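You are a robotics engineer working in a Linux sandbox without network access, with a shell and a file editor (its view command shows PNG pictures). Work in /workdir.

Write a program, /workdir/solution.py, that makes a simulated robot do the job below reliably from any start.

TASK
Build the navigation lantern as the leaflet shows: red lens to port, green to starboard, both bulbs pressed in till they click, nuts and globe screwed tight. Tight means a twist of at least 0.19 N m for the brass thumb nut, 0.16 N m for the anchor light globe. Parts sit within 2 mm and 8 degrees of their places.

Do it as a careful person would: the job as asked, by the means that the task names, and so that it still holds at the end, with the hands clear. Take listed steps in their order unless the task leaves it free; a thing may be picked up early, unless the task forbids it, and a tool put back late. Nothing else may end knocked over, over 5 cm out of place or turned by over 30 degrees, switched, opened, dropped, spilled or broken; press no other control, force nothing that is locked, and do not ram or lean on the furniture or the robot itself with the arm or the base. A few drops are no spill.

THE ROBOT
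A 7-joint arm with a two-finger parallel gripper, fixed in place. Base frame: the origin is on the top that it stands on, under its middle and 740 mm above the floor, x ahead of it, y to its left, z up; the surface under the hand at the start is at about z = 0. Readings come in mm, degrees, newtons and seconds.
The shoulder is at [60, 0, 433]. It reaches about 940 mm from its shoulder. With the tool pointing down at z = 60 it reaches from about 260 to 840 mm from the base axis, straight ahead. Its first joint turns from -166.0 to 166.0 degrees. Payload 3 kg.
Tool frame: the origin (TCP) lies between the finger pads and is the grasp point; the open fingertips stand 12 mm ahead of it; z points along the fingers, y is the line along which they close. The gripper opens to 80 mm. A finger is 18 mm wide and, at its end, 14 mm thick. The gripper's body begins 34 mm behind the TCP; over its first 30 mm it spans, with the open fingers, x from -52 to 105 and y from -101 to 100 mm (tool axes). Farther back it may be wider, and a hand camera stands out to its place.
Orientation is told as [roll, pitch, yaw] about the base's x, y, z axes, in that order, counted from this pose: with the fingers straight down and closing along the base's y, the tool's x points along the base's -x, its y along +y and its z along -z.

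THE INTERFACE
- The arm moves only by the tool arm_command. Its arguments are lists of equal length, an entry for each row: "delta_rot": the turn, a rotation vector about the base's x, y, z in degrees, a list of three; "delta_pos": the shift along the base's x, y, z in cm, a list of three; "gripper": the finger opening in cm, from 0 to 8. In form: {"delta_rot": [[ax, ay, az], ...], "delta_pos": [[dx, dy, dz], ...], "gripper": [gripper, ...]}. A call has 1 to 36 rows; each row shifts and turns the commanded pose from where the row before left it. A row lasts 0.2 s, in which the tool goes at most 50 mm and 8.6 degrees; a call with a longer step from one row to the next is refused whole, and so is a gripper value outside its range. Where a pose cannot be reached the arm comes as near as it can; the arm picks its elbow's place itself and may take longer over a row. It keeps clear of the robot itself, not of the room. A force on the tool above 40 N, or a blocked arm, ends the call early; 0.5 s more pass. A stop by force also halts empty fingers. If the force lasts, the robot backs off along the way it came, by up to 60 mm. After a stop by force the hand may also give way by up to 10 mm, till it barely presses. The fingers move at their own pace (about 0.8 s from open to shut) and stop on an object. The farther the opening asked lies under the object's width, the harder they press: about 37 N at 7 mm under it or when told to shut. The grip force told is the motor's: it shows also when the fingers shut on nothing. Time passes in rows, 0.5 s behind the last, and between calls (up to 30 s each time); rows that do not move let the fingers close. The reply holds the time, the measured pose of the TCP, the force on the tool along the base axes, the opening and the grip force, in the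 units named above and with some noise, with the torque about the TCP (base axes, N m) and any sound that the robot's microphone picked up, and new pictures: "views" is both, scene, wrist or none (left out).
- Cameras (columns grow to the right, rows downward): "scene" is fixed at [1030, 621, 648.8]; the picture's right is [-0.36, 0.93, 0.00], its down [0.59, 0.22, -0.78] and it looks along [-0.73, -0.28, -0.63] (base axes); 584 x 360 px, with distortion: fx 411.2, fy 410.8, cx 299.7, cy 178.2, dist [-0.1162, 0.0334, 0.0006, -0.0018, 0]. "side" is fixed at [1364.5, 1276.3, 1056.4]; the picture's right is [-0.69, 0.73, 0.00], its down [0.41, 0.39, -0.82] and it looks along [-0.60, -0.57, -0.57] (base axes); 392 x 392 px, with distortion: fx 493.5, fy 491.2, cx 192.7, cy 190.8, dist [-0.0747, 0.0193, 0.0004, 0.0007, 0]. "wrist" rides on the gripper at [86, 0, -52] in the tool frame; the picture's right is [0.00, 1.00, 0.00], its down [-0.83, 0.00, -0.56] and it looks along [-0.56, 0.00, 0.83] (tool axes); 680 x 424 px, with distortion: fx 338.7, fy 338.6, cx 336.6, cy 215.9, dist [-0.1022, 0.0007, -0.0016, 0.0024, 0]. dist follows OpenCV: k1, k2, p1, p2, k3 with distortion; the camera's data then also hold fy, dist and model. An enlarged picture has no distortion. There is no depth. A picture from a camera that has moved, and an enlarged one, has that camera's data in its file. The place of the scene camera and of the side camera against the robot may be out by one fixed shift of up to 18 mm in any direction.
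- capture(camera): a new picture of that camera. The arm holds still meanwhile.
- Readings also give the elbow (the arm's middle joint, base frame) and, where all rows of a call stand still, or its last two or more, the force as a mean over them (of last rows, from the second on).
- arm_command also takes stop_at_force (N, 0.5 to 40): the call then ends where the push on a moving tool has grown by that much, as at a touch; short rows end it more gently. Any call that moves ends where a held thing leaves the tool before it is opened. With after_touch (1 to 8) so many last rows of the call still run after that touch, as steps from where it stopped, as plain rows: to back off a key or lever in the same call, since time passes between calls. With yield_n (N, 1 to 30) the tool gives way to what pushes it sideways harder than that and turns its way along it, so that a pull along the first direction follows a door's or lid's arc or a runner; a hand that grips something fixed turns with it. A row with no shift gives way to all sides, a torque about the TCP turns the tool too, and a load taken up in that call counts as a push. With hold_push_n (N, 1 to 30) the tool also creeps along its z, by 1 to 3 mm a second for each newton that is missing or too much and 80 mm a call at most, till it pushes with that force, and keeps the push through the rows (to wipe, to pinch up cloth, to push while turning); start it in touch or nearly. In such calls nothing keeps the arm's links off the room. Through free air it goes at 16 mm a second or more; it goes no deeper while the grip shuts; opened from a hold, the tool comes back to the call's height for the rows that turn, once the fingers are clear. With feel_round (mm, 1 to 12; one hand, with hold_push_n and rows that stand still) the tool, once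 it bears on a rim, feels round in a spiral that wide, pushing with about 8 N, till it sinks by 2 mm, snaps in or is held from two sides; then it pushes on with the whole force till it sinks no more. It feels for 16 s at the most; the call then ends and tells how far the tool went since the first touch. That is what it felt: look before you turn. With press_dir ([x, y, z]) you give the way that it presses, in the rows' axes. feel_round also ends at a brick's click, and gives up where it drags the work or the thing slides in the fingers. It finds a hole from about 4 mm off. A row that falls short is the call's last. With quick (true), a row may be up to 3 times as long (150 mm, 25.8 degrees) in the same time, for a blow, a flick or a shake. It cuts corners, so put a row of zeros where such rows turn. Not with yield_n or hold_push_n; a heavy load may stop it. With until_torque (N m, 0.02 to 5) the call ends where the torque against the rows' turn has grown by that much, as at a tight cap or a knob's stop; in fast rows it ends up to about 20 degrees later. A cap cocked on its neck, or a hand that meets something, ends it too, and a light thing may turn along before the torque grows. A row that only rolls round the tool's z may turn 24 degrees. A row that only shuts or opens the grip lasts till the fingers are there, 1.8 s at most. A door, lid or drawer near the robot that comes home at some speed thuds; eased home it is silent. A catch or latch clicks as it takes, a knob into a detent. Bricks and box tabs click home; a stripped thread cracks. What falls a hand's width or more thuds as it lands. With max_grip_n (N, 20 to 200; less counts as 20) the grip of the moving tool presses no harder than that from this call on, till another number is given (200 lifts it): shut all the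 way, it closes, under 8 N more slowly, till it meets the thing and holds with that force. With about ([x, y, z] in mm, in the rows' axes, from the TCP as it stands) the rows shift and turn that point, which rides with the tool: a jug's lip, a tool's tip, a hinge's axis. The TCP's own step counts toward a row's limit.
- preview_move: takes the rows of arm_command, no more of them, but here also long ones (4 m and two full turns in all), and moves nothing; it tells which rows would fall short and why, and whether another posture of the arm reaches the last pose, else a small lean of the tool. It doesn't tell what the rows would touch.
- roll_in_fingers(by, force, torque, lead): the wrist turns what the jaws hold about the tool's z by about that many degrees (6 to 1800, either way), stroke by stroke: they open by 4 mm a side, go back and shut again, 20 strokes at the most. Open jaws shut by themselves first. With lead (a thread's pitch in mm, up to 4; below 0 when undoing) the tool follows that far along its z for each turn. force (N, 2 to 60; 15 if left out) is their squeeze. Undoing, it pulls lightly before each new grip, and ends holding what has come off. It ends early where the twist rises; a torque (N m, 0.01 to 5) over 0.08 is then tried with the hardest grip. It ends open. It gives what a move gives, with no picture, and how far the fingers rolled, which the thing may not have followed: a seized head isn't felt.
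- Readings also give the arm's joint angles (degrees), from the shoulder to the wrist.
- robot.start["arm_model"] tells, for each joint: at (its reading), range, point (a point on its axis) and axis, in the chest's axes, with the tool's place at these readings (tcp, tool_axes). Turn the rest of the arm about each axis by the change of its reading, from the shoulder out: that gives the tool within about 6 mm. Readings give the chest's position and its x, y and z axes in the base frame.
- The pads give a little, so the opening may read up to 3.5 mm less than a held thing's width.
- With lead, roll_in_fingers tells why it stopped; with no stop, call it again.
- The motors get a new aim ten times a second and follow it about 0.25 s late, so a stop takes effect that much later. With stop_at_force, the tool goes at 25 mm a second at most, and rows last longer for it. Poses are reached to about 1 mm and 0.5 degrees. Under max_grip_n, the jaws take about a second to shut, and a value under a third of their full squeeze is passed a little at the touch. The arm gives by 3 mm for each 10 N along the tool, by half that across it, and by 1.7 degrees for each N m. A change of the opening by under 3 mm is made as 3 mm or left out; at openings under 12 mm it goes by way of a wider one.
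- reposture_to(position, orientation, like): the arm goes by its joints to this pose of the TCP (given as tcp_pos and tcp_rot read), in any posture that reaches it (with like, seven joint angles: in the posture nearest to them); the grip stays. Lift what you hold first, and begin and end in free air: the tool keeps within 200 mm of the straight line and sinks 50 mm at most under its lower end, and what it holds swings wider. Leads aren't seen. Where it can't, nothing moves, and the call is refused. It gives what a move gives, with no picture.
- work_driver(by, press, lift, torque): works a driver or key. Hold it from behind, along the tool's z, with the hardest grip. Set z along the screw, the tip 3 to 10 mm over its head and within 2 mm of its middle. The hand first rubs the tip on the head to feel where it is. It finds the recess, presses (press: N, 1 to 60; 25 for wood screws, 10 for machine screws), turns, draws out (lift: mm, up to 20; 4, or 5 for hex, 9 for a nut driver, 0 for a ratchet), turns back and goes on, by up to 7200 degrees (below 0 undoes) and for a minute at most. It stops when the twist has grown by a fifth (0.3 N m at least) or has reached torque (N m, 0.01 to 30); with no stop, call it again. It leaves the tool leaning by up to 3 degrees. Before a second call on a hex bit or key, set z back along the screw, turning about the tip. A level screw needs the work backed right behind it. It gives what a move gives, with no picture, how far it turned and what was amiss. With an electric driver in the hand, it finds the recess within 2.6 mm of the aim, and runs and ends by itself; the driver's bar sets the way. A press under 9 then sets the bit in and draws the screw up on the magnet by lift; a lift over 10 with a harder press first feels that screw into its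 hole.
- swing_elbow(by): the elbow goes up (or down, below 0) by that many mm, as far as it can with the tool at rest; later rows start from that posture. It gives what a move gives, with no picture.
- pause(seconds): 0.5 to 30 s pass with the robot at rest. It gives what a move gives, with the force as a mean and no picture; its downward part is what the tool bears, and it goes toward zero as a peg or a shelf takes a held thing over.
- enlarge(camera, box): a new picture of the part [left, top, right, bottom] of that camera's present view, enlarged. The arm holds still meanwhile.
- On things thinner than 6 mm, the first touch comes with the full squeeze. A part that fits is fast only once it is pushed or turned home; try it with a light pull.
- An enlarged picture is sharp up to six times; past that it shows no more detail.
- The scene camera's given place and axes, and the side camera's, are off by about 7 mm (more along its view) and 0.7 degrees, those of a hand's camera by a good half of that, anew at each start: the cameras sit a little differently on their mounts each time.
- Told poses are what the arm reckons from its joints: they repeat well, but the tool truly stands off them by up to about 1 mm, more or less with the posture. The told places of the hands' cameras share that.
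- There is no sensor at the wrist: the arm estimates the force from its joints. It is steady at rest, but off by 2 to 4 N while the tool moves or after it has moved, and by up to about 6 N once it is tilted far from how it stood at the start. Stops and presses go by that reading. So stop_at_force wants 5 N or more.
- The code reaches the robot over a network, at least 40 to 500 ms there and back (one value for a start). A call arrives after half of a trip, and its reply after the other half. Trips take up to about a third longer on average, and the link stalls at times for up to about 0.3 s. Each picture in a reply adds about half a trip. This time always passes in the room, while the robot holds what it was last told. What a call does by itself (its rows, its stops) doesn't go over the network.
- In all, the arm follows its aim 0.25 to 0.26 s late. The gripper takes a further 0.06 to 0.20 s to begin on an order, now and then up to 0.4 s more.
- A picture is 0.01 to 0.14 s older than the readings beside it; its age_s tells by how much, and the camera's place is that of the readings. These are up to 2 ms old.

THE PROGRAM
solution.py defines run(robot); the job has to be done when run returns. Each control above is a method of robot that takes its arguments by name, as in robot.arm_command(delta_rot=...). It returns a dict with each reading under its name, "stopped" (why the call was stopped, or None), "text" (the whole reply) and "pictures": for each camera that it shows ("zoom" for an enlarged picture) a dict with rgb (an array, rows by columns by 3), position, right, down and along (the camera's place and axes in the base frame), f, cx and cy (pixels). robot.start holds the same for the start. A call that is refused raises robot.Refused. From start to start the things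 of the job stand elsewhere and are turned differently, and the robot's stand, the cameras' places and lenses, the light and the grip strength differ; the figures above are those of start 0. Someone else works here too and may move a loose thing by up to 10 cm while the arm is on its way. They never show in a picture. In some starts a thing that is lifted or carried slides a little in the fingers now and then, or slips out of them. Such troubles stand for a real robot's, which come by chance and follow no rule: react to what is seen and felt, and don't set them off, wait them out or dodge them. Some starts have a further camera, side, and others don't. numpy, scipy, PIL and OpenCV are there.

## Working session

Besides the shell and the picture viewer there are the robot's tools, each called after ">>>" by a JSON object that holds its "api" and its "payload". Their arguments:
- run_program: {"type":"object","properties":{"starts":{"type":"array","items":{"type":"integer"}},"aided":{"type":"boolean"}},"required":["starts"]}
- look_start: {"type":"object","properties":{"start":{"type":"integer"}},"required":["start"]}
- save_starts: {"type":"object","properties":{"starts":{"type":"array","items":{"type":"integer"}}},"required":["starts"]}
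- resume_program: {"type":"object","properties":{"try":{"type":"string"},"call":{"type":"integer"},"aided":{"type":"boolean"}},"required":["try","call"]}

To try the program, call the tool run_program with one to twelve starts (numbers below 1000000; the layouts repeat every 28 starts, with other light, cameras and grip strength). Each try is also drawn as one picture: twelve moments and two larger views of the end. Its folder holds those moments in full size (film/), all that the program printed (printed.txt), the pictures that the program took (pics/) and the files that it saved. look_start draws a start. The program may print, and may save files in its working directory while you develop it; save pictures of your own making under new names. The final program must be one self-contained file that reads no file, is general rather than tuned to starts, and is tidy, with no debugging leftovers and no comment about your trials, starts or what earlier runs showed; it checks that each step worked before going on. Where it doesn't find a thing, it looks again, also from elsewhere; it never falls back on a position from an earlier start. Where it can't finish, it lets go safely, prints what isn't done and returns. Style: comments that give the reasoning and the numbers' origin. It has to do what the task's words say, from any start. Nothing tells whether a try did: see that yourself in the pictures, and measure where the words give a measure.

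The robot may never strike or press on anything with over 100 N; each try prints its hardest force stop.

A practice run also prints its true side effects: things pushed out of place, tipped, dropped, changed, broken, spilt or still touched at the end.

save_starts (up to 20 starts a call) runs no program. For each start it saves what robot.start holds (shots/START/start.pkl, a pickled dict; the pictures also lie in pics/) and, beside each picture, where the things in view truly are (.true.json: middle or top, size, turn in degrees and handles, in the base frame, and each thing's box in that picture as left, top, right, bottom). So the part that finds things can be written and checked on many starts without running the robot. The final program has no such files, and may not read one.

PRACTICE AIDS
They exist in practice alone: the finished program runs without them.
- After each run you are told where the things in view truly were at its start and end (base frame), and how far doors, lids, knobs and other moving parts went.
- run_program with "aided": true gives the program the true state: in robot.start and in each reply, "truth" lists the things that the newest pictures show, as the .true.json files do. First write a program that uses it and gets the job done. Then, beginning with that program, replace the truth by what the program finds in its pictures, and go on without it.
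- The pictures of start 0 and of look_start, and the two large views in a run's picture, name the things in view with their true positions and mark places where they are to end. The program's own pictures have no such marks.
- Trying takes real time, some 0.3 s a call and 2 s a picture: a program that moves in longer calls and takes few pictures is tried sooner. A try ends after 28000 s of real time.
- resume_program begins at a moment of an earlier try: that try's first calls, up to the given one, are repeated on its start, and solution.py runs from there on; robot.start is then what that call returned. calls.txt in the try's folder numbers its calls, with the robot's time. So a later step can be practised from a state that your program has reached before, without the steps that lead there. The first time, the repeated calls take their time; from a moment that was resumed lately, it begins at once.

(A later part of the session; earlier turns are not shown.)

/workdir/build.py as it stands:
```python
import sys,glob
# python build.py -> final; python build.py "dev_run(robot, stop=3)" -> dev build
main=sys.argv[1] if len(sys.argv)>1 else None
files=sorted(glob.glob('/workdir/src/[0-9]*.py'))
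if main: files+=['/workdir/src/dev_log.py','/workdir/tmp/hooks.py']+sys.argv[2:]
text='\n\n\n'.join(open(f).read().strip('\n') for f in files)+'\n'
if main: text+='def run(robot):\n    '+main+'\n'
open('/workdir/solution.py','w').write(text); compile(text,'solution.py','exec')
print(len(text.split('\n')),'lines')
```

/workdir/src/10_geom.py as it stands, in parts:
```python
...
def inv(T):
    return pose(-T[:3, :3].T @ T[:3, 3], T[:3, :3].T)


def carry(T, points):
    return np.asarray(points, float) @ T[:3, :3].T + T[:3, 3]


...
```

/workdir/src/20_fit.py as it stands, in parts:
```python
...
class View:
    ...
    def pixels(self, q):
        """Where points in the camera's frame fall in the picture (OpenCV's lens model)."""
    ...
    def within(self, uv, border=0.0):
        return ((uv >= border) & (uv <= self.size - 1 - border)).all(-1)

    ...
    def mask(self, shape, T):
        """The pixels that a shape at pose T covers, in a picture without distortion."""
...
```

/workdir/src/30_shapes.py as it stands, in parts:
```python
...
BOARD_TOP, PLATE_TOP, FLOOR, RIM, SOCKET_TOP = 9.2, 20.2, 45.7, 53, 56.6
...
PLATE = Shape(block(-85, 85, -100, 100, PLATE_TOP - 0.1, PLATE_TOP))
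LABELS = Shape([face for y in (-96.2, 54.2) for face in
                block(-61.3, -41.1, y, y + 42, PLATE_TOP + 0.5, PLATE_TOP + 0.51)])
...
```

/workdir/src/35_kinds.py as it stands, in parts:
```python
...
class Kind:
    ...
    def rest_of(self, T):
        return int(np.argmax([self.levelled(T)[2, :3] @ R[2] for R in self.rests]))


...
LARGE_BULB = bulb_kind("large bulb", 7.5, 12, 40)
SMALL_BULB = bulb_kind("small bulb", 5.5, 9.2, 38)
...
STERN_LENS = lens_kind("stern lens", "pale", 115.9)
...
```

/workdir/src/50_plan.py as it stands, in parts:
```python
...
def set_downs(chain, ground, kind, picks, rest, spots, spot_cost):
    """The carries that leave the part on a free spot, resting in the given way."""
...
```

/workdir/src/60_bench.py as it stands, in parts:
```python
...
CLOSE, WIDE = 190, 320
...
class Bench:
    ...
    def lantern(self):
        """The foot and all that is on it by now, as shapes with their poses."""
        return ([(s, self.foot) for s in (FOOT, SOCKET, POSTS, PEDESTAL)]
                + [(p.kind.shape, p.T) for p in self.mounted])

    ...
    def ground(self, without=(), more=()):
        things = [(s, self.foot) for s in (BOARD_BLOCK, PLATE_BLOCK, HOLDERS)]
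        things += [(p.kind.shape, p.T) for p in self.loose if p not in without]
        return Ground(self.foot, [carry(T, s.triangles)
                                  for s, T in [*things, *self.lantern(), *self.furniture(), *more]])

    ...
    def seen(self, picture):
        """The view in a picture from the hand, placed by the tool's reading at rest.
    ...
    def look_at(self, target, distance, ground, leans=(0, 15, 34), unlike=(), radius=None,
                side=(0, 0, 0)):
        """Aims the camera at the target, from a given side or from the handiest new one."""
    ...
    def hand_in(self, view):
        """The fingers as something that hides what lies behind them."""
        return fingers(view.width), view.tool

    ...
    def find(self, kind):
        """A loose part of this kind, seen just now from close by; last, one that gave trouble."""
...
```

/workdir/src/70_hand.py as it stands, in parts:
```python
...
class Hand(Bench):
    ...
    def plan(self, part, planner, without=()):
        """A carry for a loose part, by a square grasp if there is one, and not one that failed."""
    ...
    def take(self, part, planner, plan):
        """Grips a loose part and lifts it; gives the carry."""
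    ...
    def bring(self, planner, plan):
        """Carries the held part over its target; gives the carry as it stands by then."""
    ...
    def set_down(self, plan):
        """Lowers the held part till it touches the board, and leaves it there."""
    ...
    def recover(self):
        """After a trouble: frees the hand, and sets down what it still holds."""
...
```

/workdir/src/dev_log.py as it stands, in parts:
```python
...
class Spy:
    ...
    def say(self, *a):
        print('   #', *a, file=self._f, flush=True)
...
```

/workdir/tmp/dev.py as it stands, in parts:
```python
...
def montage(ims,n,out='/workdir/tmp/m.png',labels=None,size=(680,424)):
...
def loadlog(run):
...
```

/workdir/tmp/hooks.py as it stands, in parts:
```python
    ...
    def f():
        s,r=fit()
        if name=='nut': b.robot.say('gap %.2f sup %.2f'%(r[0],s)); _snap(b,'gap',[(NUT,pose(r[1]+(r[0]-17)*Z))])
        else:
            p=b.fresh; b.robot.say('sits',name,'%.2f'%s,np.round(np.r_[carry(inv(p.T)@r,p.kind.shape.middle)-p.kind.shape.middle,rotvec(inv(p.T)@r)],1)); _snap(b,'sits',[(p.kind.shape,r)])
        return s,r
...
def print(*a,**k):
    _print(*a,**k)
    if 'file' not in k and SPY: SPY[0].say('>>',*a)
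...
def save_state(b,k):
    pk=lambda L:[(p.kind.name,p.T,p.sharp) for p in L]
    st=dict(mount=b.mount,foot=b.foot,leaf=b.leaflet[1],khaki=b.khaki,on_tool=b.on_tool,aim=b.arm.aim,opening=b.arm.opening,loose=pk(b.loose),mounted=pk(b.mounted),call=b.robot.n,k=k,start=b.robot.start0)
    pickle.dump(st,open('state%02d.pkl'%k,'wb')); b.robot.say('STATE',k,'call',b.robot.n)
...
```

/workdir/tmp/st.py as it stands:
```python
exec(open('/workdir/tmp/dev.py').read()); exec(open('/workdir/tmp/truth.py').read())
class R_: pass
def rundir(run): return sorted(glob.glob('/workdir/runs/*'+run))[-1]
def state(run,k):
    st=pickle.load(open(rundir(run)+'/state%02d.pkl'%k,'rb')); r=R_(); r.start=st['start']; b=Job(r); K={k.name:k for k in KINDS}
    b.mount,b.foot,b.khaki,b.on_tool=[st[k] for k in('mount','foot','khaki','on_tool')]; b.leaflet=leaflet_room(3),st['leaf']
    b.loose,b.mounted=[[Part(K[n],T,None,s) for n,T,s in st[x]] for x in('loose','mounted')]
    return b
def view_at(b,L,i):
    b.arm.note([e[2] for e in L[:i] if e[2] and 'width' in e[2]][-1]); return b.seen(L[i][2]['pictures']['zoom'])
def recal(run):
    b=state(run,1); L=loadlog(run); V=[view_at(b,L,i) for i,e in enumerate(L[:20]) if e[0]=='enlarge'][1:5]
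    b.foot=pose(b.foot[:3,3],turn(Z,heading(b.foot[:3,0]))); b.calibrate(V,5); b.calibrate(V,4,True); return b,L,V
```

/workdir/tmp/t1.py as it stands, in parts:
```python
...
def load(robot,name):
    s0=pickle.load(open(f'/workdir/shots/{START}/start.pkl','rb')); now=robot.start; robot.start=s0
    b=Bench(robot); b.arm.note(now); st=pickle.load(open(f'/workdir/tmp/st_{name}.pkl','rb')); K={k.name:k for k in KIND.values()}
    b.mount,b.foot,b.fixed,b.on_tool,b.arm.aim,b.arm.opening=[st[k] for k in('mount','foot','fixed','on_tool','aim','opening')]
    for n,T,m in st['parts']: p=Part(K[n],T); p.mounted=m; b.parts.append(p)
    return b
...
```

View /workdir/runs/034_start69/film.png

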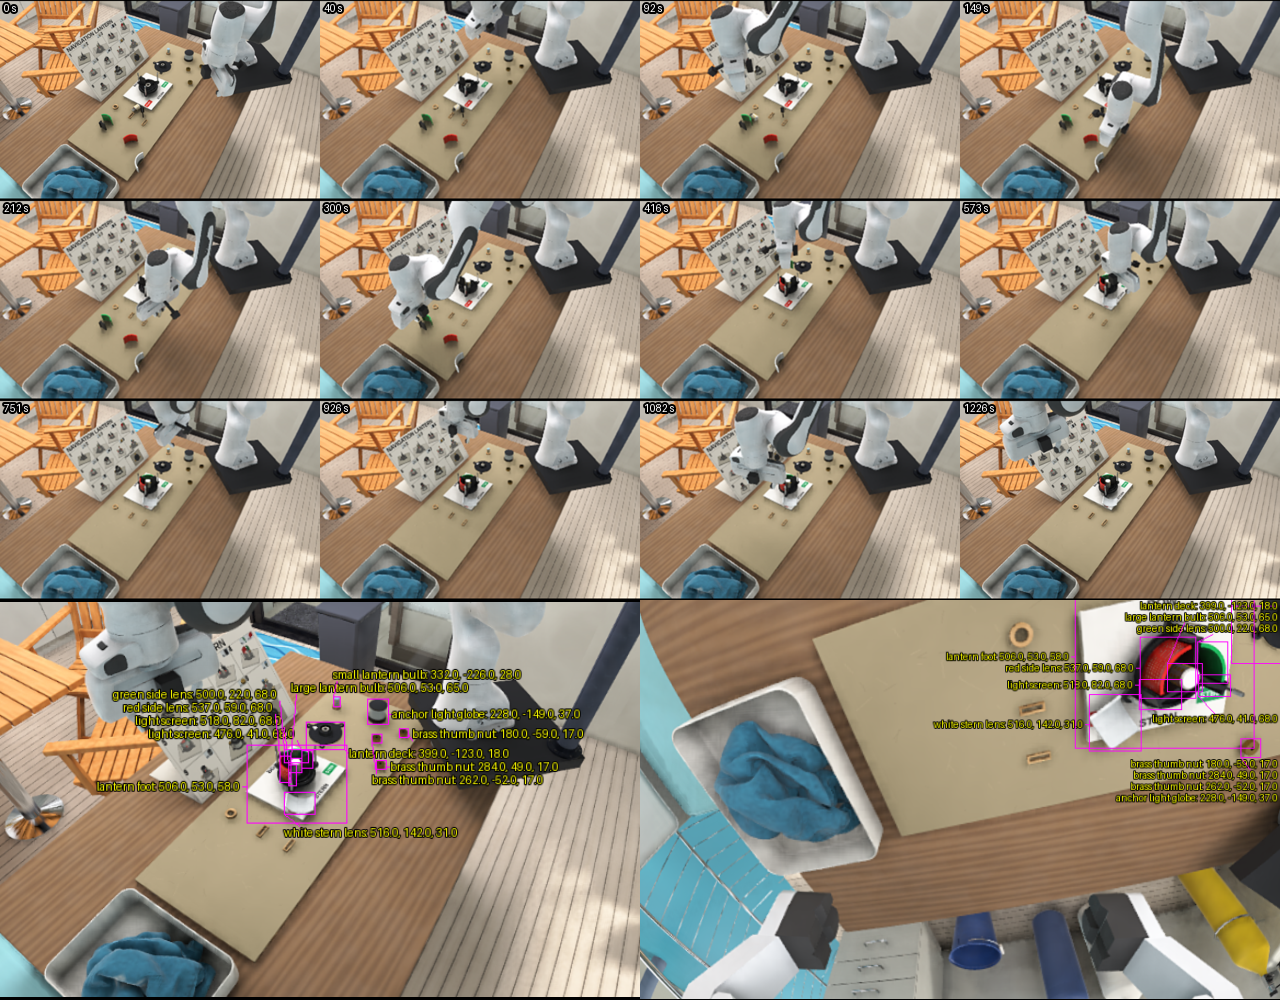

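```bash
cd /workdir; sed -n 368,395p runs/034_start69/trace.txt | cut -c1-210; cat > tmp/q14.py <<'E'
exec(open('/workdir/tmp/st.py').read())
L=loadlog('034_start69'); b=state('034_start69',6)
P=np.array([516,142,31.]); print(carry(inv(b.foot),P))
out=[]
for n,e in enumerate(L):
    if e[0]=='enlarge' and n>278:
        v=view_at(b,L,n); q=carry(inv(v.camera),P); uv=v.pixels(q[None])[0]
        if q[2]>0 and v.within(uv[None],30)[0]: out.append((np.linalg.norm(q),n,uv,v))
out.sort(key=lambda o:o[0]); print(len(out),[(round(o[0]),o[1]) for o in out[:40]])
ims=[];lab=[];seen=[]
for d,n,uv,v in out:
    if any(np.linalg.norm(v.camera[:3,3]-s)<40 for s in seen): continue
    seen.append(v.camera[:3,3]); r=int(v.f[0]*70/d); u0,v0=np.int32(uv); im=cv2.copyMakeBorder(v.rgb[...,::-1].astype(np.uint8),r,r,r,r,0)[v0:v0+2*r,u0:u0+2*r]
    ims.append(im); lab.append('%d d%d'%(n,d))
montage(ims[:8],4,labels=lab,size=(300,300))
E
python tmp/q14.py; cat src/20_fit.py
```

```text
273 pause {seconds: 0.5} -> t456 p[618.0,418.7,104.1] r[0.2,0.3,-127.5] F[0.6,0.3,1.7] M[-0.08,0.1,0.15] w4.8 g39.9  mean force: [0.55, 0.36, 1.73]
274 enlarge {camera: wrist,box: [80,126,558,424]} ->   1.25 times; it has an f, cx and cy of its own
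   # inhand stern lens 0.98/215 [ 0.   0.5 -0.  -0.7 -0.  -0.4] w 4.8 
275 arm_command {n: 2,d: [0.0,0.0,45.0],r: [0.0,0.0,0.0],g: 0.0} -> t457 p[617.7,419.0,150.1] r[0.2,0.2,-127.5] F[0.2,0.7,-0.7] M[-0.07,-0.06,0.11] w4.8 g40.4  
276 reposture_to {position: [483.8,84.5,156.6],orientation: [0.0,0.0,35.1]} -> t461 p[549.8,162.1,155.5] r[-0.2,0.0,88.7] F[-1.5,0.1,1.1] M[-0.03,-0.2,0.19] w0.0 g17.2 the held thing left the tool; the commande
   # >> Trouble: stopped on the way: the held thing left the tool; the commanded pose is now the measured one
277 arm_command {n: 1,d: [0.0,0.0,0.0],r: [0.0,0.0,0.0],g: 12.0} -> t462 p[549.6,162.9,155.0] r[-0.1,0.0,88.9] F[-1.5,0.6,0.1] M[-0.16,-0.16,0.1] w12.0 g0.0  mean force: [-1.55, 0.58, 0.05]
278 arm_command {n: 4,d: [0.0,0.0,60.0],r: [0.0,0.0,0.0],g: 12.0} -> t464 p[549.5,163.4,214.7] r[-0.1,0.0,88.9] F[0.0,0.4,-2.7] M[-0.08,-0.01,0.17] w12.0 g0.1  
279 reposture_to {position: [549.1,62.5,232.7],orientation: [0.0,0.0,90.0]} -> t465 p[549.1,62.3,232.5] r[-0.3,0.0,90.0] F[0.2,2.8,0.0] M[-0.38,0.06,0.14] w12.0 g0.0  
280 arm_command {n: 1,d: [0.0,0.0,0.0],r: [0.0,0.0,0.0],g: 80.0} -> t466 p[549.4,62.2,232.5] r[0.0,0.0,90.0] F[0.4,2.0,0.2] M[-0.33,0.01,0.0] w80.0 g0.0  mean force: [0.27, 2.07, 0.14]
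281 pause {seconds: 0.5} -> t467 p[549.4,62.2,232.5] r[0.0,0.0,90.0] F[0.3,2.0,0.1] M[-0.3,0.0,-0.01] w80.0 g0.1  mean force: [0.36, 1.99, 0.12]
282 enlarge {camera: wrist,box: [0,0,680,424]} ->   0.73 times; it has an f, cx and cy of its own
   # notice 1.1s ['small bulb r1 [486.7,160.5,18.2] s0.3'] gone []
283 reposture_to {position: [649.4,161.4,232.7],orientation: [0.0,0.0,180.0]} -> t472 p[649.9,161.3,232.5] r[-0.1,-0.1,-179.7] F[-2.1,0.1,0.6] M[-0.16,-0.29,0.11] w80.0 g0.0  
284 pause {seconds: 0.5} -> t473 p[649.8,161.1,232.4] r[-0.1,0.0,-179.8] F[-2.2,-0.1,0.6] M[-0.13,-0.27,0.13] w80.0 g0.1  mean force: [-2.17, -0.04, 0.65]
285 enlarge {camera: wrist,box: [0,0,680,424]} ->   0.73 times; it has an f, cx and cy of its own
   # notice 0.2s [] gone []
286 reposture_to {position: [509.4,172.4,139.0],orientation: [0.0,0.0,-150.0]} -> t475 p[509.2,173.0,138.5] r[0.1,-0.1,-149.9] F[1.4,0.5,1.0] M[-0.06,0.1,0.27] w80.0 g0.1  
287 arm_command {n: 1,d: [0.0,0.0,-15.0],r: [0.0,0.0,0.0],g: 80.0} -> t476 p[509.5,172.6,123.6] r[0.1,-0.3,-150.1] F[-0.2,0.7,1.7] M[-0.03,-0.12,0.2] w80.0 g0.1  
288 pause {seconds: 0.5} -> t477 p[509.4,172.7,123.7] r[0.1,-0.2,-150.1] F[-0.1,0.7,2.1] M[-0.04,-0.11,0.18] w80.0 g0.0  mean force: [-0.11, 0.62, 2.01]
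289 enlarge {camera: wrist,box: [42,50,587,390]} ->   1.06 times; it has an f, cx and cy of its own
   # notice 0.2s [] gone []
290 arm_command {n: 1,d: [0.0,0.0,15.0],r: [0.0,0.0,0.0],g: 80.0} -> t478 p[509.3,172.6,139.2] r[0.1,-0.2,-150.1] F[-1.2,2.2,-0.2] M[-0.23,-0.25,0.17] w80.0 g0.0  
291 reposture_to {position: [354.7,-239.5,133.7],orientation: [0.0,0.0,150.0]} -> t480 p[355.0,-239.8,134.1] r[-0.1,0.0,149.9] F[0.9,1.2,0.7] M[-0.24,-0.02,0.24] w80.0 g0.0  
292 pause {seconds: 0.5} -> t482 p[355.1,-239.4,134.0] r[0.0,-0.1,150.0] F[0.7,1.6,0.7] M[-0.29,-0.04,0.24] w80.0 g0.0  mean force: [0.72, 1.54, 0.67]
293 enlarge {camera: wrist,box: [89,51,630,389]} ->   1.09 times; it has an f, cx and cy of its own
   # notice 4.9s ['deck r0 [398.3,-122.0,18.1] s1.5', 'small bulb r0 [332.3,-226.1,28.1] s1.9'] gone ['deck', 'small bulb']
294 arm_command {n: 3,d: [0.0,0.0,90.0],r: [0.0,0.0,0.0],g: 80.0} -> t488 p[354.6,-239.5,224.2] r[0.0,0.0,150.0] F[-0.4,-0.6,-1.2] M[0.02,-0.07,0.13] w80.0 g0.1  
[-55.23  70.09  31.14]
117 [(154, 785), (155, 663), (155, 478), (156, 337), (156, 357), (161, 460), (161, 767), (162, 645), (162, 520), (164, 827), (171, 602), (171, 417), (171, 724), (173, 289), (173, 583), (173, 705), (174, 398), (178, 342), (184, 719), (184, 412), (184, 539), (185, 597), (187, 534), (189, 780), (192, 352), (192, 473), (192, 658), (196, 332), (199, 762), (199, 640), (200, 455), (213, 393), (213, 578), (213, 515), (213, 822), (214, 700), (265, 549), (265, 426), (265, 733), (266, 611)]


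# ---------------------------------------------------------------------------------------------
# Fitting shapes to the edges in pictures
# ---------------------------------------------------------------------------------------------

class View:
    """A picture, and the pose of the camera that took it."""

    def __init__(self, picture, width=80.0):
        self.rgb = np.ascontiguousarray(picture["rgb"][..., :3])
        self.size = np.array(self.rgb.shape[1::-1])
        self.f = np.array([picture["f"], picture.get("fy", picture["f"])])
        self.centre = np.array([picture["cx"], picture["cy"]])
        self.dist = np.array(picture.get("dist", np.zeros(5)), float)
        axes = np.c_[picture["right"], picture["down"], picture["along"]]
        self.told = pose(picture["position"], Rotation.from_matrix(axes).as_matrix())
        self.camera = self.told
        self.tool, self.width = None, width
        self.smooth = cv2.GaussianBlur(self.rgb.astype(np.float32), (0, 0), 0.7)

    def pixels(self, q):
        """Where points in the camera's frame fall in the picture (OpenCV's lens model)."""
        x, y = (q[..., i] / np.maximum(q[..., 2], 1.0) for i in (0, 1))
        if self.dist.any():
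            k1, k2, p1, p2, k3 = self.dist[:5]
            r2 = np.minimum(x * x + y * y, 2.5)
            k = 1 + r2 * (k1 + r2 * (k2 + r2 * k3))
            x, y = (x * k + 2 * p1 * x * y + p2 * (r2 + 2 * x * x),
                    y * k + 2 * p2 * x * y + p1 * (r2 + 2 * y * y))
        return np.stack([x, y], -1) * self.f + self.centre

    def nearer(self, T, shape, by):
        """A shape's pose moved toward the camera. Glare and blur make a shape look larger or
        smaller, and so nearer or farther, than it is: a fit leaves that to an unknown of its own.
        """
        return shifted(T, by * unit(self.camera[:3, 3] - carry(T, shape.middle)))

    def within(self, uv, border=0.0):
        return ((uv >= border) & (uv <= self.size - 1 - border)).all(-1)

    def sample(self, uv, image=None):
        uv = np.asarray(uv, np.float32)
        return cv2.remap(self.smooth if image is None else image, uv[..., 0], uv[..., 1],
                         cv2.INTER_LINEAR, borderMode=cv2.BORDER_REPLICATE)

    def mask(self, shape, T):
        """The pixels that a shape at pose T covers, in a picture without distortion."""
        out = np.zeros(self.rgb.shape[:2], np.uint8)
        for q in moved(shape.faces, inv(self.camera) @ T):
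            ahead = q[:, 2] - 10
            if ahead.min() < 0:
                # Cut the face off just in front of the camera.
                kept = []
                for i in range(len(q)):
                    if ahead[i - 1] * ahead[i] < 0:
                        kept.append(q[i] + (q[i - 1] - q[i]) * ahead[i] / (ahead[i] - ahead[i - 1]))
                    if ahead[i] >= 0:
                        kept.append(q[i])
                q = np.array(kept)
            if len(q):
                cv2.fillConvexPoly(out, np.round(self.pixels(q) * 8).astype(np.int32), 1, shift=3)
        return out


def covered(points, triangles, gap=0.6):
    """Which points (camera frame) have a triangle more than gap mm in front of them."""
    a, b, c = triangles.transpose(1, 0, 2)
    n = np.cross(b - a, c - a)
    level = (n * a).sum(1)
    a, b, c, n, level = (v[level < 0] for v in (a, b, c, n, level))
    d = unit(points)
    hit = (d @ np.cross(a, b).T <= 0) & (d @ np.cross(b, c).T <= 0) & (d @ np.cross(c, a).T <= 0)
    reach = level / np.minimum(d @ n.T, -1e-9)
    return (hit & (reach < np.linalg.norm(points, axis=1)[:, None] - gap)).any(1)


def visible_edges(view, shape, T, blockers=(), count=260):
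    """Points along the edges in sight of a shape at pose T in the camera's frame.

    Gives them in the shape's frame, with the edge's direction and whether it is the outline.
    """
    eye = inv(T)[:3, 3]
    left = ((eye - shape.start) * shape.left).sum(1) > 0
    right = ((eye - shape.start) * shape.right).sum(1) > 0
    rim = left != right
    k = np.flatnonzero(rim | (left & right & shape.crease))
    start, run = shape.start[k], shape.end[k] - shape.start[k]
    length = np.linalg.norm(np.cross(run, unit(start - eye)), axis=1)
    ends = np.cumsum(length)
    at = (np.arange(2 * count) + 0.5) / (2 * count) * ends[-1]
    j = np.searchsorted(ends, at)
    points = start[j] + run[j] * (1 - (ends[j] - at) / length[j])[:, None]
    along = unit(run[j]) * np.where(left[k[j]], 1, -1)[:, None]
    q = carry(T, points)
    keep = view.within(view.pixels(q), 4) & (q[:, 2] > 20)
    own = carry(T, shape.triangles)
    keep[keep] = ~covered(q[keep], own)
    here = carry(T, shape.middle)
    for other, U in blockers:
        there = carry(U, other.middle)
        aside = np.linalg.norm(there - here * np.clip(there @ here / (here @ here), 0, 1))
        if aside < shape.radius + other.radius:
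            keep[keep] = ~covered(q[keep], carry(U, other.triangles), 0.0)
    points, along, q, rim = points[keep], along[keep], q[keep], rim[k[j]][keep]
    outward = unit(np.cross(q, along @ T[:3, :3].T))
    rim[rim] = ~covered((q + 0.3 * outward)[rim], own, -1e4)
    return points, along, rim


def edge_candidates(view, uv, normal, reach, keep=4):
    """The strongest colour steps within reach pixels across an edge: offsets and strengths."""
    s = np.arange(-np.ceil(reach) - 2, np.ceil(reach) + 2.1, 0.5)
    line = uv[:, None] + s[None, :, None] * normal[:, None]
    side = 1.5 * normal[:, None, ::-1] * (1, -1)
    colour = (view.sample(line - side) + view.sample(line) + view.sample(line + side)) / 3
    rise = colour[:, 4:] - colour[:, :-4]
    step = np.linalg.norm(rise, axis=2)
    before, here, after = step[:, :-2], step[:, 1:-1], step[:, 2:]
    # A step counts for more in the dark, where the same shapes differ by fewer grey levels.
    strength = np.linalg.norm(11 * rise / np.sqrt(colour[:, 2:-2] + 12), axis=2)[:, 1:-1]
    peak = np.where((here > before) & (here >= after) & view.within(line[:, 3:-3], 1), strength, 0)
    offset = s[3:-3] + 0.25 * (before - after) / np.minimum(before - 2 * here + after, -1e-6)
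    best = np.argsort(-peak, axis=1)[:, :keep]
    return np.take_along_axis(offset, best, 1), np.take_along_axis(peak, best, 1)


class Sighting:
    """One shape in one view; place(x) is its pose in the camera's frame for the unknowns x.

    support is the share of its outline that the view bears out; inner edges weigh less in a fit.
    """

    def __init__(self, view, shape, place, blockers=(), inner=0.4, count=260):
        self.view, self.shape, self.place = view, shape, place
        self.blockers, self.inner, self.count = blockers, inner, count
        self.support = self.seen = 0.0

    def match(self, x, reach):
        view, T = self.view, self.place(x)
        self.points, along, self.rim = visible_edges(view, self.shape, T, self.blockers, self.count)
        self.seen = len(self.points)
        if self.seen:
            self.uv = view.pixels(carry(T, self.points))
            ahead = view.pixels(carry(T, self.points + 0.05 * along)) - self.uv
            self.normal = unit(ahead)[:, ::-1] * (-1, 1)
            self.scale = view.f[0] / np.median(carry(T, self.points)[:, 2])
            self.offsets, steps = edge_candidates(view, self.uv, self.normal,
                                                  max(3.0, reach * self.scale))
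            # Soft shadows and grain give steps under about 5; a real edge gives 15 and more.
            self.worth = steps ** 3 / (steps ** 3 + 11.0 ** 3) * (0.7 + 0.3 * np.tanh(steps / 60))

    def moved_by(self, x):
        uv = self.view.pixels(carry(self.place(x), self.points))
        return ((uv - self.uv) * self.normal).sum(1)

    def backed(self, offsets, which):
        """The share of these edge points that have a step within half a millimetre."""
        near = np.abs(self.offsets - offsets[:, None]) < max(1.5, 0.45 * self.scale)
        backed = (self.worth * near).max(1) > 0.3
        return backed[which].mean() if which.any() else backed.mean()

    def inside(self):
        """The share of the edges within the outline that the view bears out, with no fitting."""
        self.match(None, 1)
        return self.backed(np.zeros(self.seen), ~self.rim) if self.seen else 0

    def equations(self, x, blur):
        """Weighted rows that pull each edge point toward the steps near it."""
        here = self.moved_by(x)
        sigma = max(0.8, blur * self.scale)
        miss = self.offsets - here[:, None]
        weight = self.worth * np.exp(-0.5 * (miss / sigma) ** 2)
        best = weight.argmax(1)[:, None]
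        miss, weight = (np.take_along_axis(v, best, 1)[:, 0] for v in (miss, weight))
        self.support = self.backed(here, self.rim)
        # Neighbouring points err together, so a whole outline counts as about 60 readings.
        weight = weight * np.where(self.rim, 1.0, self.inner) * 60 / self.count
        J = np.array([self.moved_by(x + 0.01 * e) - here for e in np.eye(len(x))]).T / 0.01
        w = np.sqrt(weight) / max(0.4, 0.5 * sigma)
        return J * w[:, None], miss * w


def settle(sightings, spread, reach=3.0, x=None, prior=None):
    """Finds the unknowns x that lay the shapes' edges on those of the pictures.

    spread is how far each unknown may be from zero, reach how far (mm) the edges may be off at
    first. The search narrows step by step. prior(x) gives further misses, in standard deviations.
    """
    spread = np.asarray(spread, float)
    x = np.zeros(len(spread)) if x is None else np.array(x, float)
    blur = reach / 2
    while True:
        for s in sightings:
            s.match(x, 2.5 * blur)
        for _ in range(3):
            rows = [s.equations(x, blur) for s in sightings if s.seen]
            rows.append((np.diag(1 / spread), -x / spread))
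            if prior is not None:
                here = prior(x)
                J = np.array([prior(x + 0.01 * e) - here for e in np.eye(len(x))]).T / 0.01
                rows.append((J, -here))
            J, miss = np.vstack([r[0] for r in rows]), np.concatenate([r[1] for r in rows])
            x = x + np.linalg.lstsq(J, miss, rcond=None)[0]
        if blur < 0.16:
            return x
        blur *= 0.6
```

View /workdir/tmp/m.png

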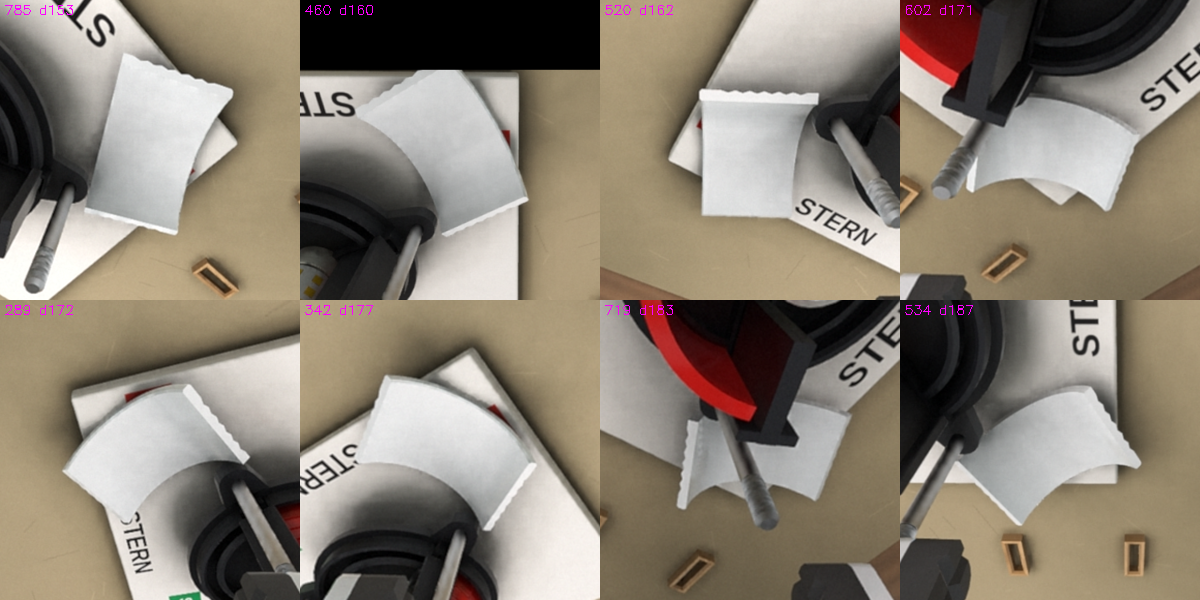

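```bash
cd /workdir; cat src/30_shapes.py; sed -n 1,152p src/10_geom.py
```

```text
# ---------------------------------------------------------------------------------------------
# The kit. Sizes are measured from enlarged pictures. A part's origin lies at its bottom, on its
# axis. The foot's frame has x to the bow, y to port and its origin on the table.
# ---------------------------------------------------------------------------------------------

BOARD_TOP, PLATE_TOP, FLOOR, RIM, SOCKET_TOP = 9.2, 20.2, 45.7, 53, 56.6
DECK_SEAT, DECK_TOP, STUD_TOP = 91.4, 96, 107
BOARD = (-190.0, 140.0, -420.0, 420.0)
SECTOR = 112.5  # the side lights' arc: screens and studs stand at this bearing from the bow
STUDS = [pose(R=turn(Z, a)) @ pose([57, 0, 0]) for a in (0, SECTOR, -SECTOR)]
SLOTS = [pose(R=turn(Z, a)) @ pose([31.75, 0, FLOOR]) for a in (0, SECTOR, -SECTOR)]


def bulb_shape(base, body, length):
    return Shape(lathe([(0, 0), (base - 1.2, 0), (base, 1.2), (base, 14), (body, 14),
                        (body, length - 2), (body - 2, length), (0, length)], n=24))


def lens_shape(span):
    return Shape(lathe([(39.2, 0), (40, 1), (40, 45), (36, 45), (36, 1), (36.8, 0)], span, 16))


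def deck_shape():
    faces = lathe([(0, 0), (48, 0), (48, 3.2), (20, 3.2), (20, 17.5), (16.3, 17.5), (16.3, 3.2),
                   (9.1, 3.2), (9.1, 16), (5.6, 16), (5.6, 3.2), (0, 3.2)], n=48)
    for stud in STUDS:
        faces += moved(lathe([(8, 0), (8, 3.9), (3.5, 3.9), (3.5, 0)], n=16), stud)
    return Shape(faces)


def foot_shape():
    faces = lathe([(0, 41), (48, 41), (48, FLOOR), (44, FLOOR), (44, RIM), (40.5, RIM),
                   (40.5, FLOOR), (35.5, FLOOR), (35.5, RIM), (32, RIM), (32, FLOOR), (0, FLOOR)])
    return Shape(faces + moved(SCREEN.faces, SLOTS[0]))


SCREEN = Shape(block(-13.5, 10.5, -2.5, 2.5, 0, 45.4) + block(10.5, 13.5, -2.5, 2.5, 0, 7.5)
               + block(10.5, 13.5, -7.9, 7.9, 7.5, 45.4))
NUT = Shape(lathe([(7, 0), (7, 5.4), (12.3, 5.4), (12.3, 15.4), (3.3, 15.4), (3.3, 0)]))
GLOBE = Shape(lathe([(21.2, 0), (26.6, 0), (26.6, 14.5), (25, 14.5), (25, 47), (26.4, 47),
                     (26.4, 51), (22, 53.2), (14, 55.1), (0, 56), (0, 47), (23, 47), (23, 14.5),
                     (21.2, 14.5)]))
DECK = deck_shape()
PLATE = Shape(block(-85, 85, -100, 100, PLATE_TOP - 0.1, PLATE_TOP))
LABELS = Shape([face for y in (-96.2, 54.2) for face in
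                block(-61.3, -41.1, y, y + 42, PLATE_TOP + 0.5, PLATE_TOP + 0.51)])
FOOT = foot_shape()
SOCKET = Shape(lathe([(11.5, FLOOR), (11.5, SOCKET_TOP), (7.7, SOCKET_TOP), (7.7, FLOOR)], n=24))
POSTS = Shape([f for stud in STUDS for f in
               moved(lathe([(0, FLOOR), (3, FLOOR), (3, STUD_TOP), (0, STUD_TOP)], n=12), stud)])
PEDESTAL = Shape(lathe([(0, PLATE_TOP), (42, PLATE_TOP), (48, 41), (0, 41)], n=16)
                 + [f for stud in STUDS for f in moved(block(-12, 8, -8, 8, 39, FLOOR), stud)])
# The board carries wooden holders for the bulbs and the screens, and a wash basket stands off
# its port end.
RINGS = [(75, 170), (75, -320)]
RACKS = [(x - 6.5, x + 6.5, 152, 188, BOARD_TOP, 17) for x in (-20, -95)]
HOLDERS = Shape([f for rack in RACKS for f in block(*rack)] + [f for x, y in RINGS for f in moved(
    lathe([(15, BOARD_TOP), (15, 17), (8, 17), (8, BOARD_TOP)], n=16), pose([x, y, 0]))])
BASKET = Shape(block(-184, 107, 441, 700, 0, 68))
STEPS = [(*BOARD, 0, BOARD_TOP), (-85, 85, -100, 100, BOARD_TOP, PLATE_TOP)]
BOARD_BLOCK, PLATE_BLOCK = (Shape(block(*step)) for step in STEPS)


def level_at(x, y):
    """The height of table, board or plate at this place in the foot's frame."""
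    return np.max([top * ((x > x0) & (x < x1) & (y > y0) & (y < y1))
                   for x0, x1, y0, y1, _, top in STEPS], 0)


def clearances(points):
    """How far a cloud in the foot's frame is from the table, each step and each holder."""
    x, y, z = points.T
    gaps = [z] + [np.max([x0 - x, x - x1, y0 - y, y - y1, z - top], 0)
                  for x0, x1, y0, y1, _, top in STEPS + RACKS]
    gaps += [np.maximum(np.hypot(x - a, y - b) - 15, z - 17) for a, b in RINGS]
    return np.min(gaps, 1)


def fingers(width):
    """The two fingers in the tool's frame, a little oversize, for what they hide."""
    faces = []
    for side in (pose(), pose(R=turn(Z, 180))):
        y = width / 2
        section = [(y, 13), (y, -40), (y + 28, -40), (y + 28, -24), (y + 15, -4), (y + 15, 13)]
        faces += moved(prism(section, -10.5, 10.5), side @ pose(R=np.c_[Y, Z, X]))
    return Shape(faces)


# The roots of the open fingers' black pads; toward their faces the pads are rounded.
PADS = Shape([face for y in (-48.8, 44) for face in block(-9.4, 9.6, y, y + 4.8, -5.1, 8.9)])
PAD_FACES = Shape([face for y in (-44.1, 42.9) for face in block(-9.7, 9.9, y, y + 1.2, -5.4, 9.2)])

# The leaflet leans back at 60 degrees. Its origin is under its lower edge.
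LEAFLET_TOP, LEAFLET_LEAN = 265, 0.575
LEAFLET = Shape(moved(prism([(0.7, 3), (0.8, 3), (151.4, LEAFLET_TOP), (151.3, LEAFLET_TOP)],
                            -210.5, 210.5), pose(R=turn(X, 90))))


def leaflet_room(wider):
    """The leaflet and the room under it, as steps."""
    return Shape([face for z in range(0, LEAFLET_TOP, 5) for face in
                  block(z * LEAFLET_LEAN - 2, 195, -211 - wider, 211 + wider, 0, z + 5)])
"""Builds the navigation lantern in the order of its leaflet.

All parts are found by their colours in pictures from the hand's camera, and then measured by
laying the edges of their known shapes on those of the pictures. A part that lies where, or how,
it can't be taken for its place is first set down otherwise. Each part is looked at in the fingers
and again in its place; the bulbs have to click, and the nuts and the globe to resist the twist.
A step that fails is cleared up after and begun again.

Lengths are in millimetres, angles in degrees and forces in newtons.
"""

import copy
import itertools
from collections import namedtuple

import cv2
import numpy as np
from scipy.ndimage import gaussian_filter1d
from scipy.spatial.transform import Rotation

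# ---------------------------------------------------------------------------------------------
# Poses (4 x 4 matrices) and shapes
# ---------------------------------------------------------------------------------------------

X, Y, Z = np.eye(3)
FINGERS_DOWN = np.diag([-1.0, 1.0, -1.0])


def unit(v):
    v = np.asarray(v, float)
    return v / np.maximum(np.linalg.norm(v, axis=-1, keepdims=True), 1e-12)


def turn(axis, degrees=1.0):
    return Rotation.from_rotvec(np.radians(np.asarray(axis, float) * degrees)).as_matrix()


def rotvec(R):
    return np.degrees(Rotation.from_matrix(R[:3, :3]).as_rotvec())


def pose(p=(0, 0, 0), R=None):
    T = np.eye(4)
    T[:3, 3] = p
    if R is not None:
        T[:3, :3] = R
    return T


def inv(T):
    return pose(-T[:3, :3].T @ T[:3, 3], T[:3, :3].T)


def carry(T, points):
    return np.asarray(points, float) @ T[:3, :3].T + T[:3, 3]


def shifted(T, by):
    return pose(T[:3, 3] + by, T[:3, :3])


def twist(v):
    """A small motion: three shifts in mm, then three turns in degrees."""
    return pose(v[:3], turn(v[3:]))


def untwist(T):
    return np.r_[T[:3, 3], rotvec(T)]


def angle(a, b):
    return np.degrees(np.arccos(np.clip(np.dot(unit(a), unit(b)), -1, 1)))


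def heading(v):
    return np.degrees(np.arctan2(v[1], v[0]))


def wrap(degrees):
    return (degrees + 180) % 360 - 180


def prism(outline, z0, z1):
    """The faces of an upright prism on a convex, anticlockwise outline."""
    low = [(x, y, z0) for x, y in outline]
    high = [(x, y, z1) for x, y in outline]
    sides = [[low[i - 1], low[i], high[i], high[i - 1]] for i in range(len(low))]
    return [np.array(f, float) for f in sides + [high, low[::-1]]]


def block(x0, x1, y0, y1, z0, z1):
    return prism([(x0, y0), (x1, y0), (x1, y1), (x0, y1)], z0, z1)


def lathe(profile, span=360.0, n=32):
    """The faces made by turning a closed, anticlockwise (radius, height) profile about z."""
    a = np.radians(np.linspace(-span / 2, span / 2, n + 1))
    rings = [np.c_[r * np.cos(a), r * np.sin(a), np.full(n + 1, z)] for r, z in profile]
    faces = []
    for k in range(len(profile)):
        u, v = rings[k - 1], rings[k]
        if profile[k - 1][0] == 0 and profile[k][0] == 0:
            continue
        if profile[k - 1][0] == 0:
            faces.append(v[:0:-1])
        elif profile[k][0] == 0:
            faces.append(u[:-1])
        else:
            faces += [np.array([u[i], u[i + 1], v[i + 1], v[i]]) for i in range(n)]
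    if span < 360:
        faces += [np.array([r[0] for r in rings]), np.array([r[-1] for r in rings[::-1]])]
    return faces


def moved(faces, T):
    return [carry(T, f) for f in faces]


class Shape:
    """A solid of convex faces, with the edges that a camera could see of it."""

    def __init__(self, faces):
        self.faces = faces
        self.normals = unit([np.cross(f, np.roll(f, -1, 0)).sum(0) for f in faces])
        self.triangles = np.array([f[[0, i, i + 1]] for f in faces for i in range(1, len(f) - 1)])
        self.corners = np.unique(np.round(np.vstack(faces), 4), axis=0)
        self.middle = (self.corners.min(0) + self.corners.max(0)) / 2
        self.radius = np.linalg.norm(self.corners - self.middle, axis=1).max()
        waiting, edges = {}, []
        for k, f in enumerate(faces):
            keys = [tuple(np.round(p, 3) + 0.0) for p in f]
            for i in range(len(f)):
                other = waiting.pop((keys[i], keys[i - 1]), None)
                if other is None:
                    waiting[keys[i - 1], keys[i]] = k
                else:
                    edges.append((f[i - 1], f[i], self.normals[k], self.normals[other]))
        self.start, self.end, self.left, self.right = np.array(edges).transpose(1, 0, 2)
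        self.crease = (self.left * self.right).sum(1) < np.cos(np.radians(40))

    def surface(self, step):
        """Points about step apart on the faces, corners and edges among them."""
        rings = []
        for f in self.faces:
            middle, run = f.mean(0), np.roll(f, -1, 0) - f
            inward = np.linalg.norm(np.cross(unit(run), f - middle), axis=1).min()
            outline = np.vstack([np.linspace(p, p + d, int(np.linalg.norm(d) / step) + 2)
                                 for p, d in zip(f, run)])
            rings += [middle + s * (outline - middle) for s in np.arange(1, 0, -step / inward)]
        points = np.vstack([self.corners] + rings)
        first = np.unique(np.round(points / step * 1.5), axis=0, return_index=True)[1]
        return points[first].astype(np.float32)
```

```bash
cd /workdir; cat > tmp/q15.py <<'E'
exec(open('/workdir/tmp/st.py').read())
import re,os
for d in sorted(glob.glob('runs/0[23]*_start*')):
    if not os.path.exists(d+'/trace.txt') or not os.path.exists(d+'/state01.pkl'): continue
    foot=pickle.load(open(d+'/state01.pkl','rb'))['foot']; last=''
    for l in open(d+'/trace.txt'):
        if '# inhand' in l or '# plan' in l: last=' '.join(l.split()[2:4]) if 'inhand' in l else ' '.join(l.split()[3:5])
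        if 'left the tool' in l and '#' not in l:
            p=np.array(eval(re.search(r' p(\[.*?\])',l).group(1))); print(d[5:],l.split()[0],l.split()[1],last,carry(inv(foot),p).round())
E
python tmp/q15.py
```

```text
029_start6 754 reposture_to globe 0.90 [ -83. -250.  130.]
029_start6 773 reposture_to globe 0.70 [-47. -76. 177.]
030_start9 308 reposture_to stern lens [-60. 235. 152.]
032_start16 476 reposture_to nut 0.71/178 [ -25. -222.   84.]
032_start3 447 arm_command nut cost [-110. -266.   84.]
032_start3 460 arm_command nut cost [-157. -300.   84.]
033_start56 34 arm_command large bulb [118.  31.  83.]
033_start56 707 arm_command small bulb [ -81. -191.  100.]
033_start59 238 arm_command red lens [100. 239.  66.]
033_start62 397 arm_command nut 0.92/171 [ -40. -241.  130.]
033_start67 407 arm_command nut cost [-148. -218.   79.]
034_start69 36 reposture_to large bulb [-11. 141. 109.]
034_start69 276 reposture_to stern lens [-45. 108. 156.]
034_start76 241 arm_command stern lens [-68. 271. 150.]
```

```bash
cd /workdir; cat > tmp/q16.py <<'E'
exec(open('/workdir/tmp/st.py').read())
L=loadlog('034_start69'); b=state('034_start69',6)
ims=[]
def hue(v,b):
    c=np.log(v.smooth+4); m=v.mask(PLATE,b.foot)>0
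    for s,T in [*b.lantern(),(LABELS,b.foot),b.hand_in(v)]: m&=v.mask(s,T)==0
    ref=np.median((c[...,2]-c[...,0])[m]); ref2=np.median((c[...,1]-c[...,0])[m])
    d=c[...,2]-c[...,0]-ref; print(round(ref,3),round(ref2,3),np.percentile(d[m],[5,25,75,95]))
    return cv2.applyColorMap(np.uint8(np.clip(128+d*1000,0,255)),cv2.COLORMAP_JET)
for n in (289,282):
    v=view_at(b,L,n); ims+=[v.rgb[...,::-1],hue(v,b)]
for run in ('034_start73','034_start58'):
    L=loadlog(run); b=state(run,1); n=[i for i,e in enumerate(L) if e[0]=='enlarge'][2]
    v=view_at(b,L,n); ims+=[v.rgb[...,::-1],hue(v,b)]
montage(ims,2,size=(560,350))
E
python tmp/q16.py
```

```text
-0.055 -0.024 [-0.02 -0.01  0.01  0.06]
-0.056 -0.026 [-0.02 -0.    0.    0.01]
-0.011 0.006 [-0.03 -0.    0.    0.  ]
0.003 0.006 [-0.03 -0.    0.01  0.01]
```

View /workdir/tmp/m.png

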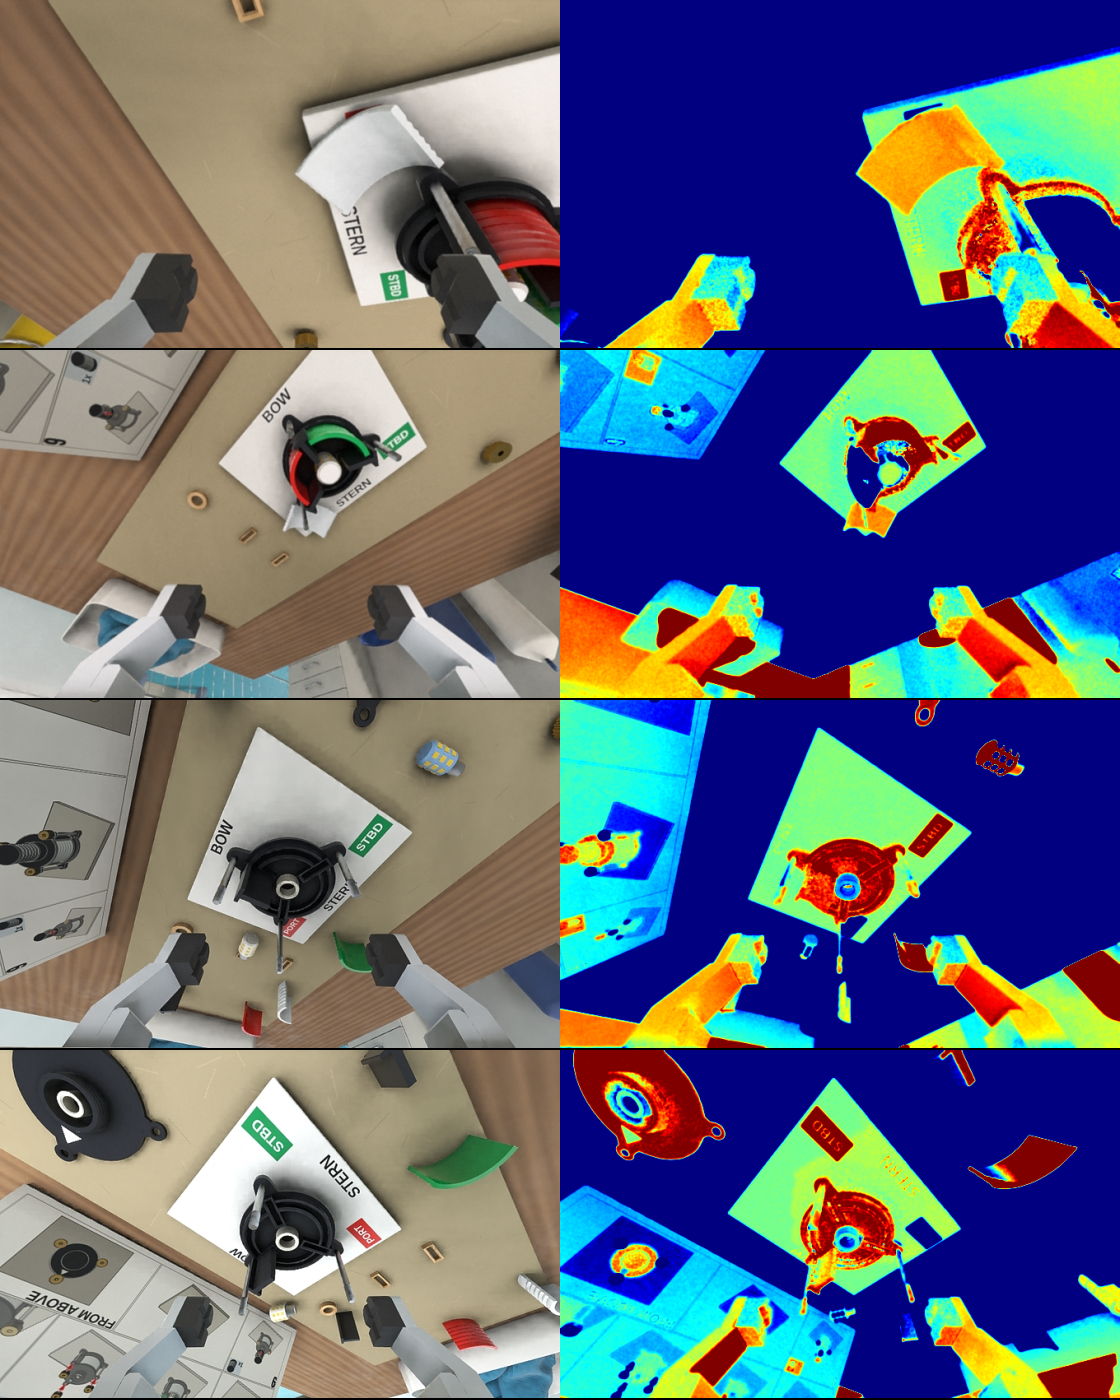

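```bash
cd /workdir; cat > tmp/exp1.py <<'E'
def on_plate(job):
    rng=np.random.default_rng(int(abs(job.robot.start['pictures']['wrist']['rgb'].astype(int).sum()))%100000)
    corners=[(58,74),(58,-74),(-62,-76),(-62,76)]; rng.shuffle(corners)
    for kind,(x,y) in zip((STERN_LENS,LARGE_BULB,SMALL_BULB),corners):
        spots=carry(job.foot,[[x+a,y+c,PLATE_TOP] for a,c in((0,0),(4,4),(-4,4))])
        rests=[1] if kind.turned else list(rng.permutation([0,1,2]))
        def planner(ground,kind,T,picks):
            return next((o for r in rests+[0] for o in set_downs(job.chain,ground,kind,picks,r,spots,np.zeros(3))),None)
        def act():
            part=job.find(kind); plan=job.plan(part,planner)
            if plan: job.set_down(job.bring(planner,job.take(part,planner,plan)))
            print(kind.name,plan and (kind.rest_of(plan.target),carry(plan.target,kind.shape.middle).round()))
        try: act()
        except Trouble as e: print(e); job.recover()
    job.robot.say('VIEWS',job.robot.n); save_state(job,50)
    for x,y in corners[:3]:
        seen=[]
        for d,r in((CLOSE,100),(CLOSE,100),(WIDE,None)):
            seen.append(job.look_at(carry(job.foot,[x,y,25]),d,job.ground(),unlike=seen,radius=r))
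    job.look_at(carry(job.foot,[0,0,25]),WIDE,job.ground())
E
python build.py "dev_run(robot, stop=1, then=on_plate)" tmp/exp1.py
```

```text
2420 lines
```

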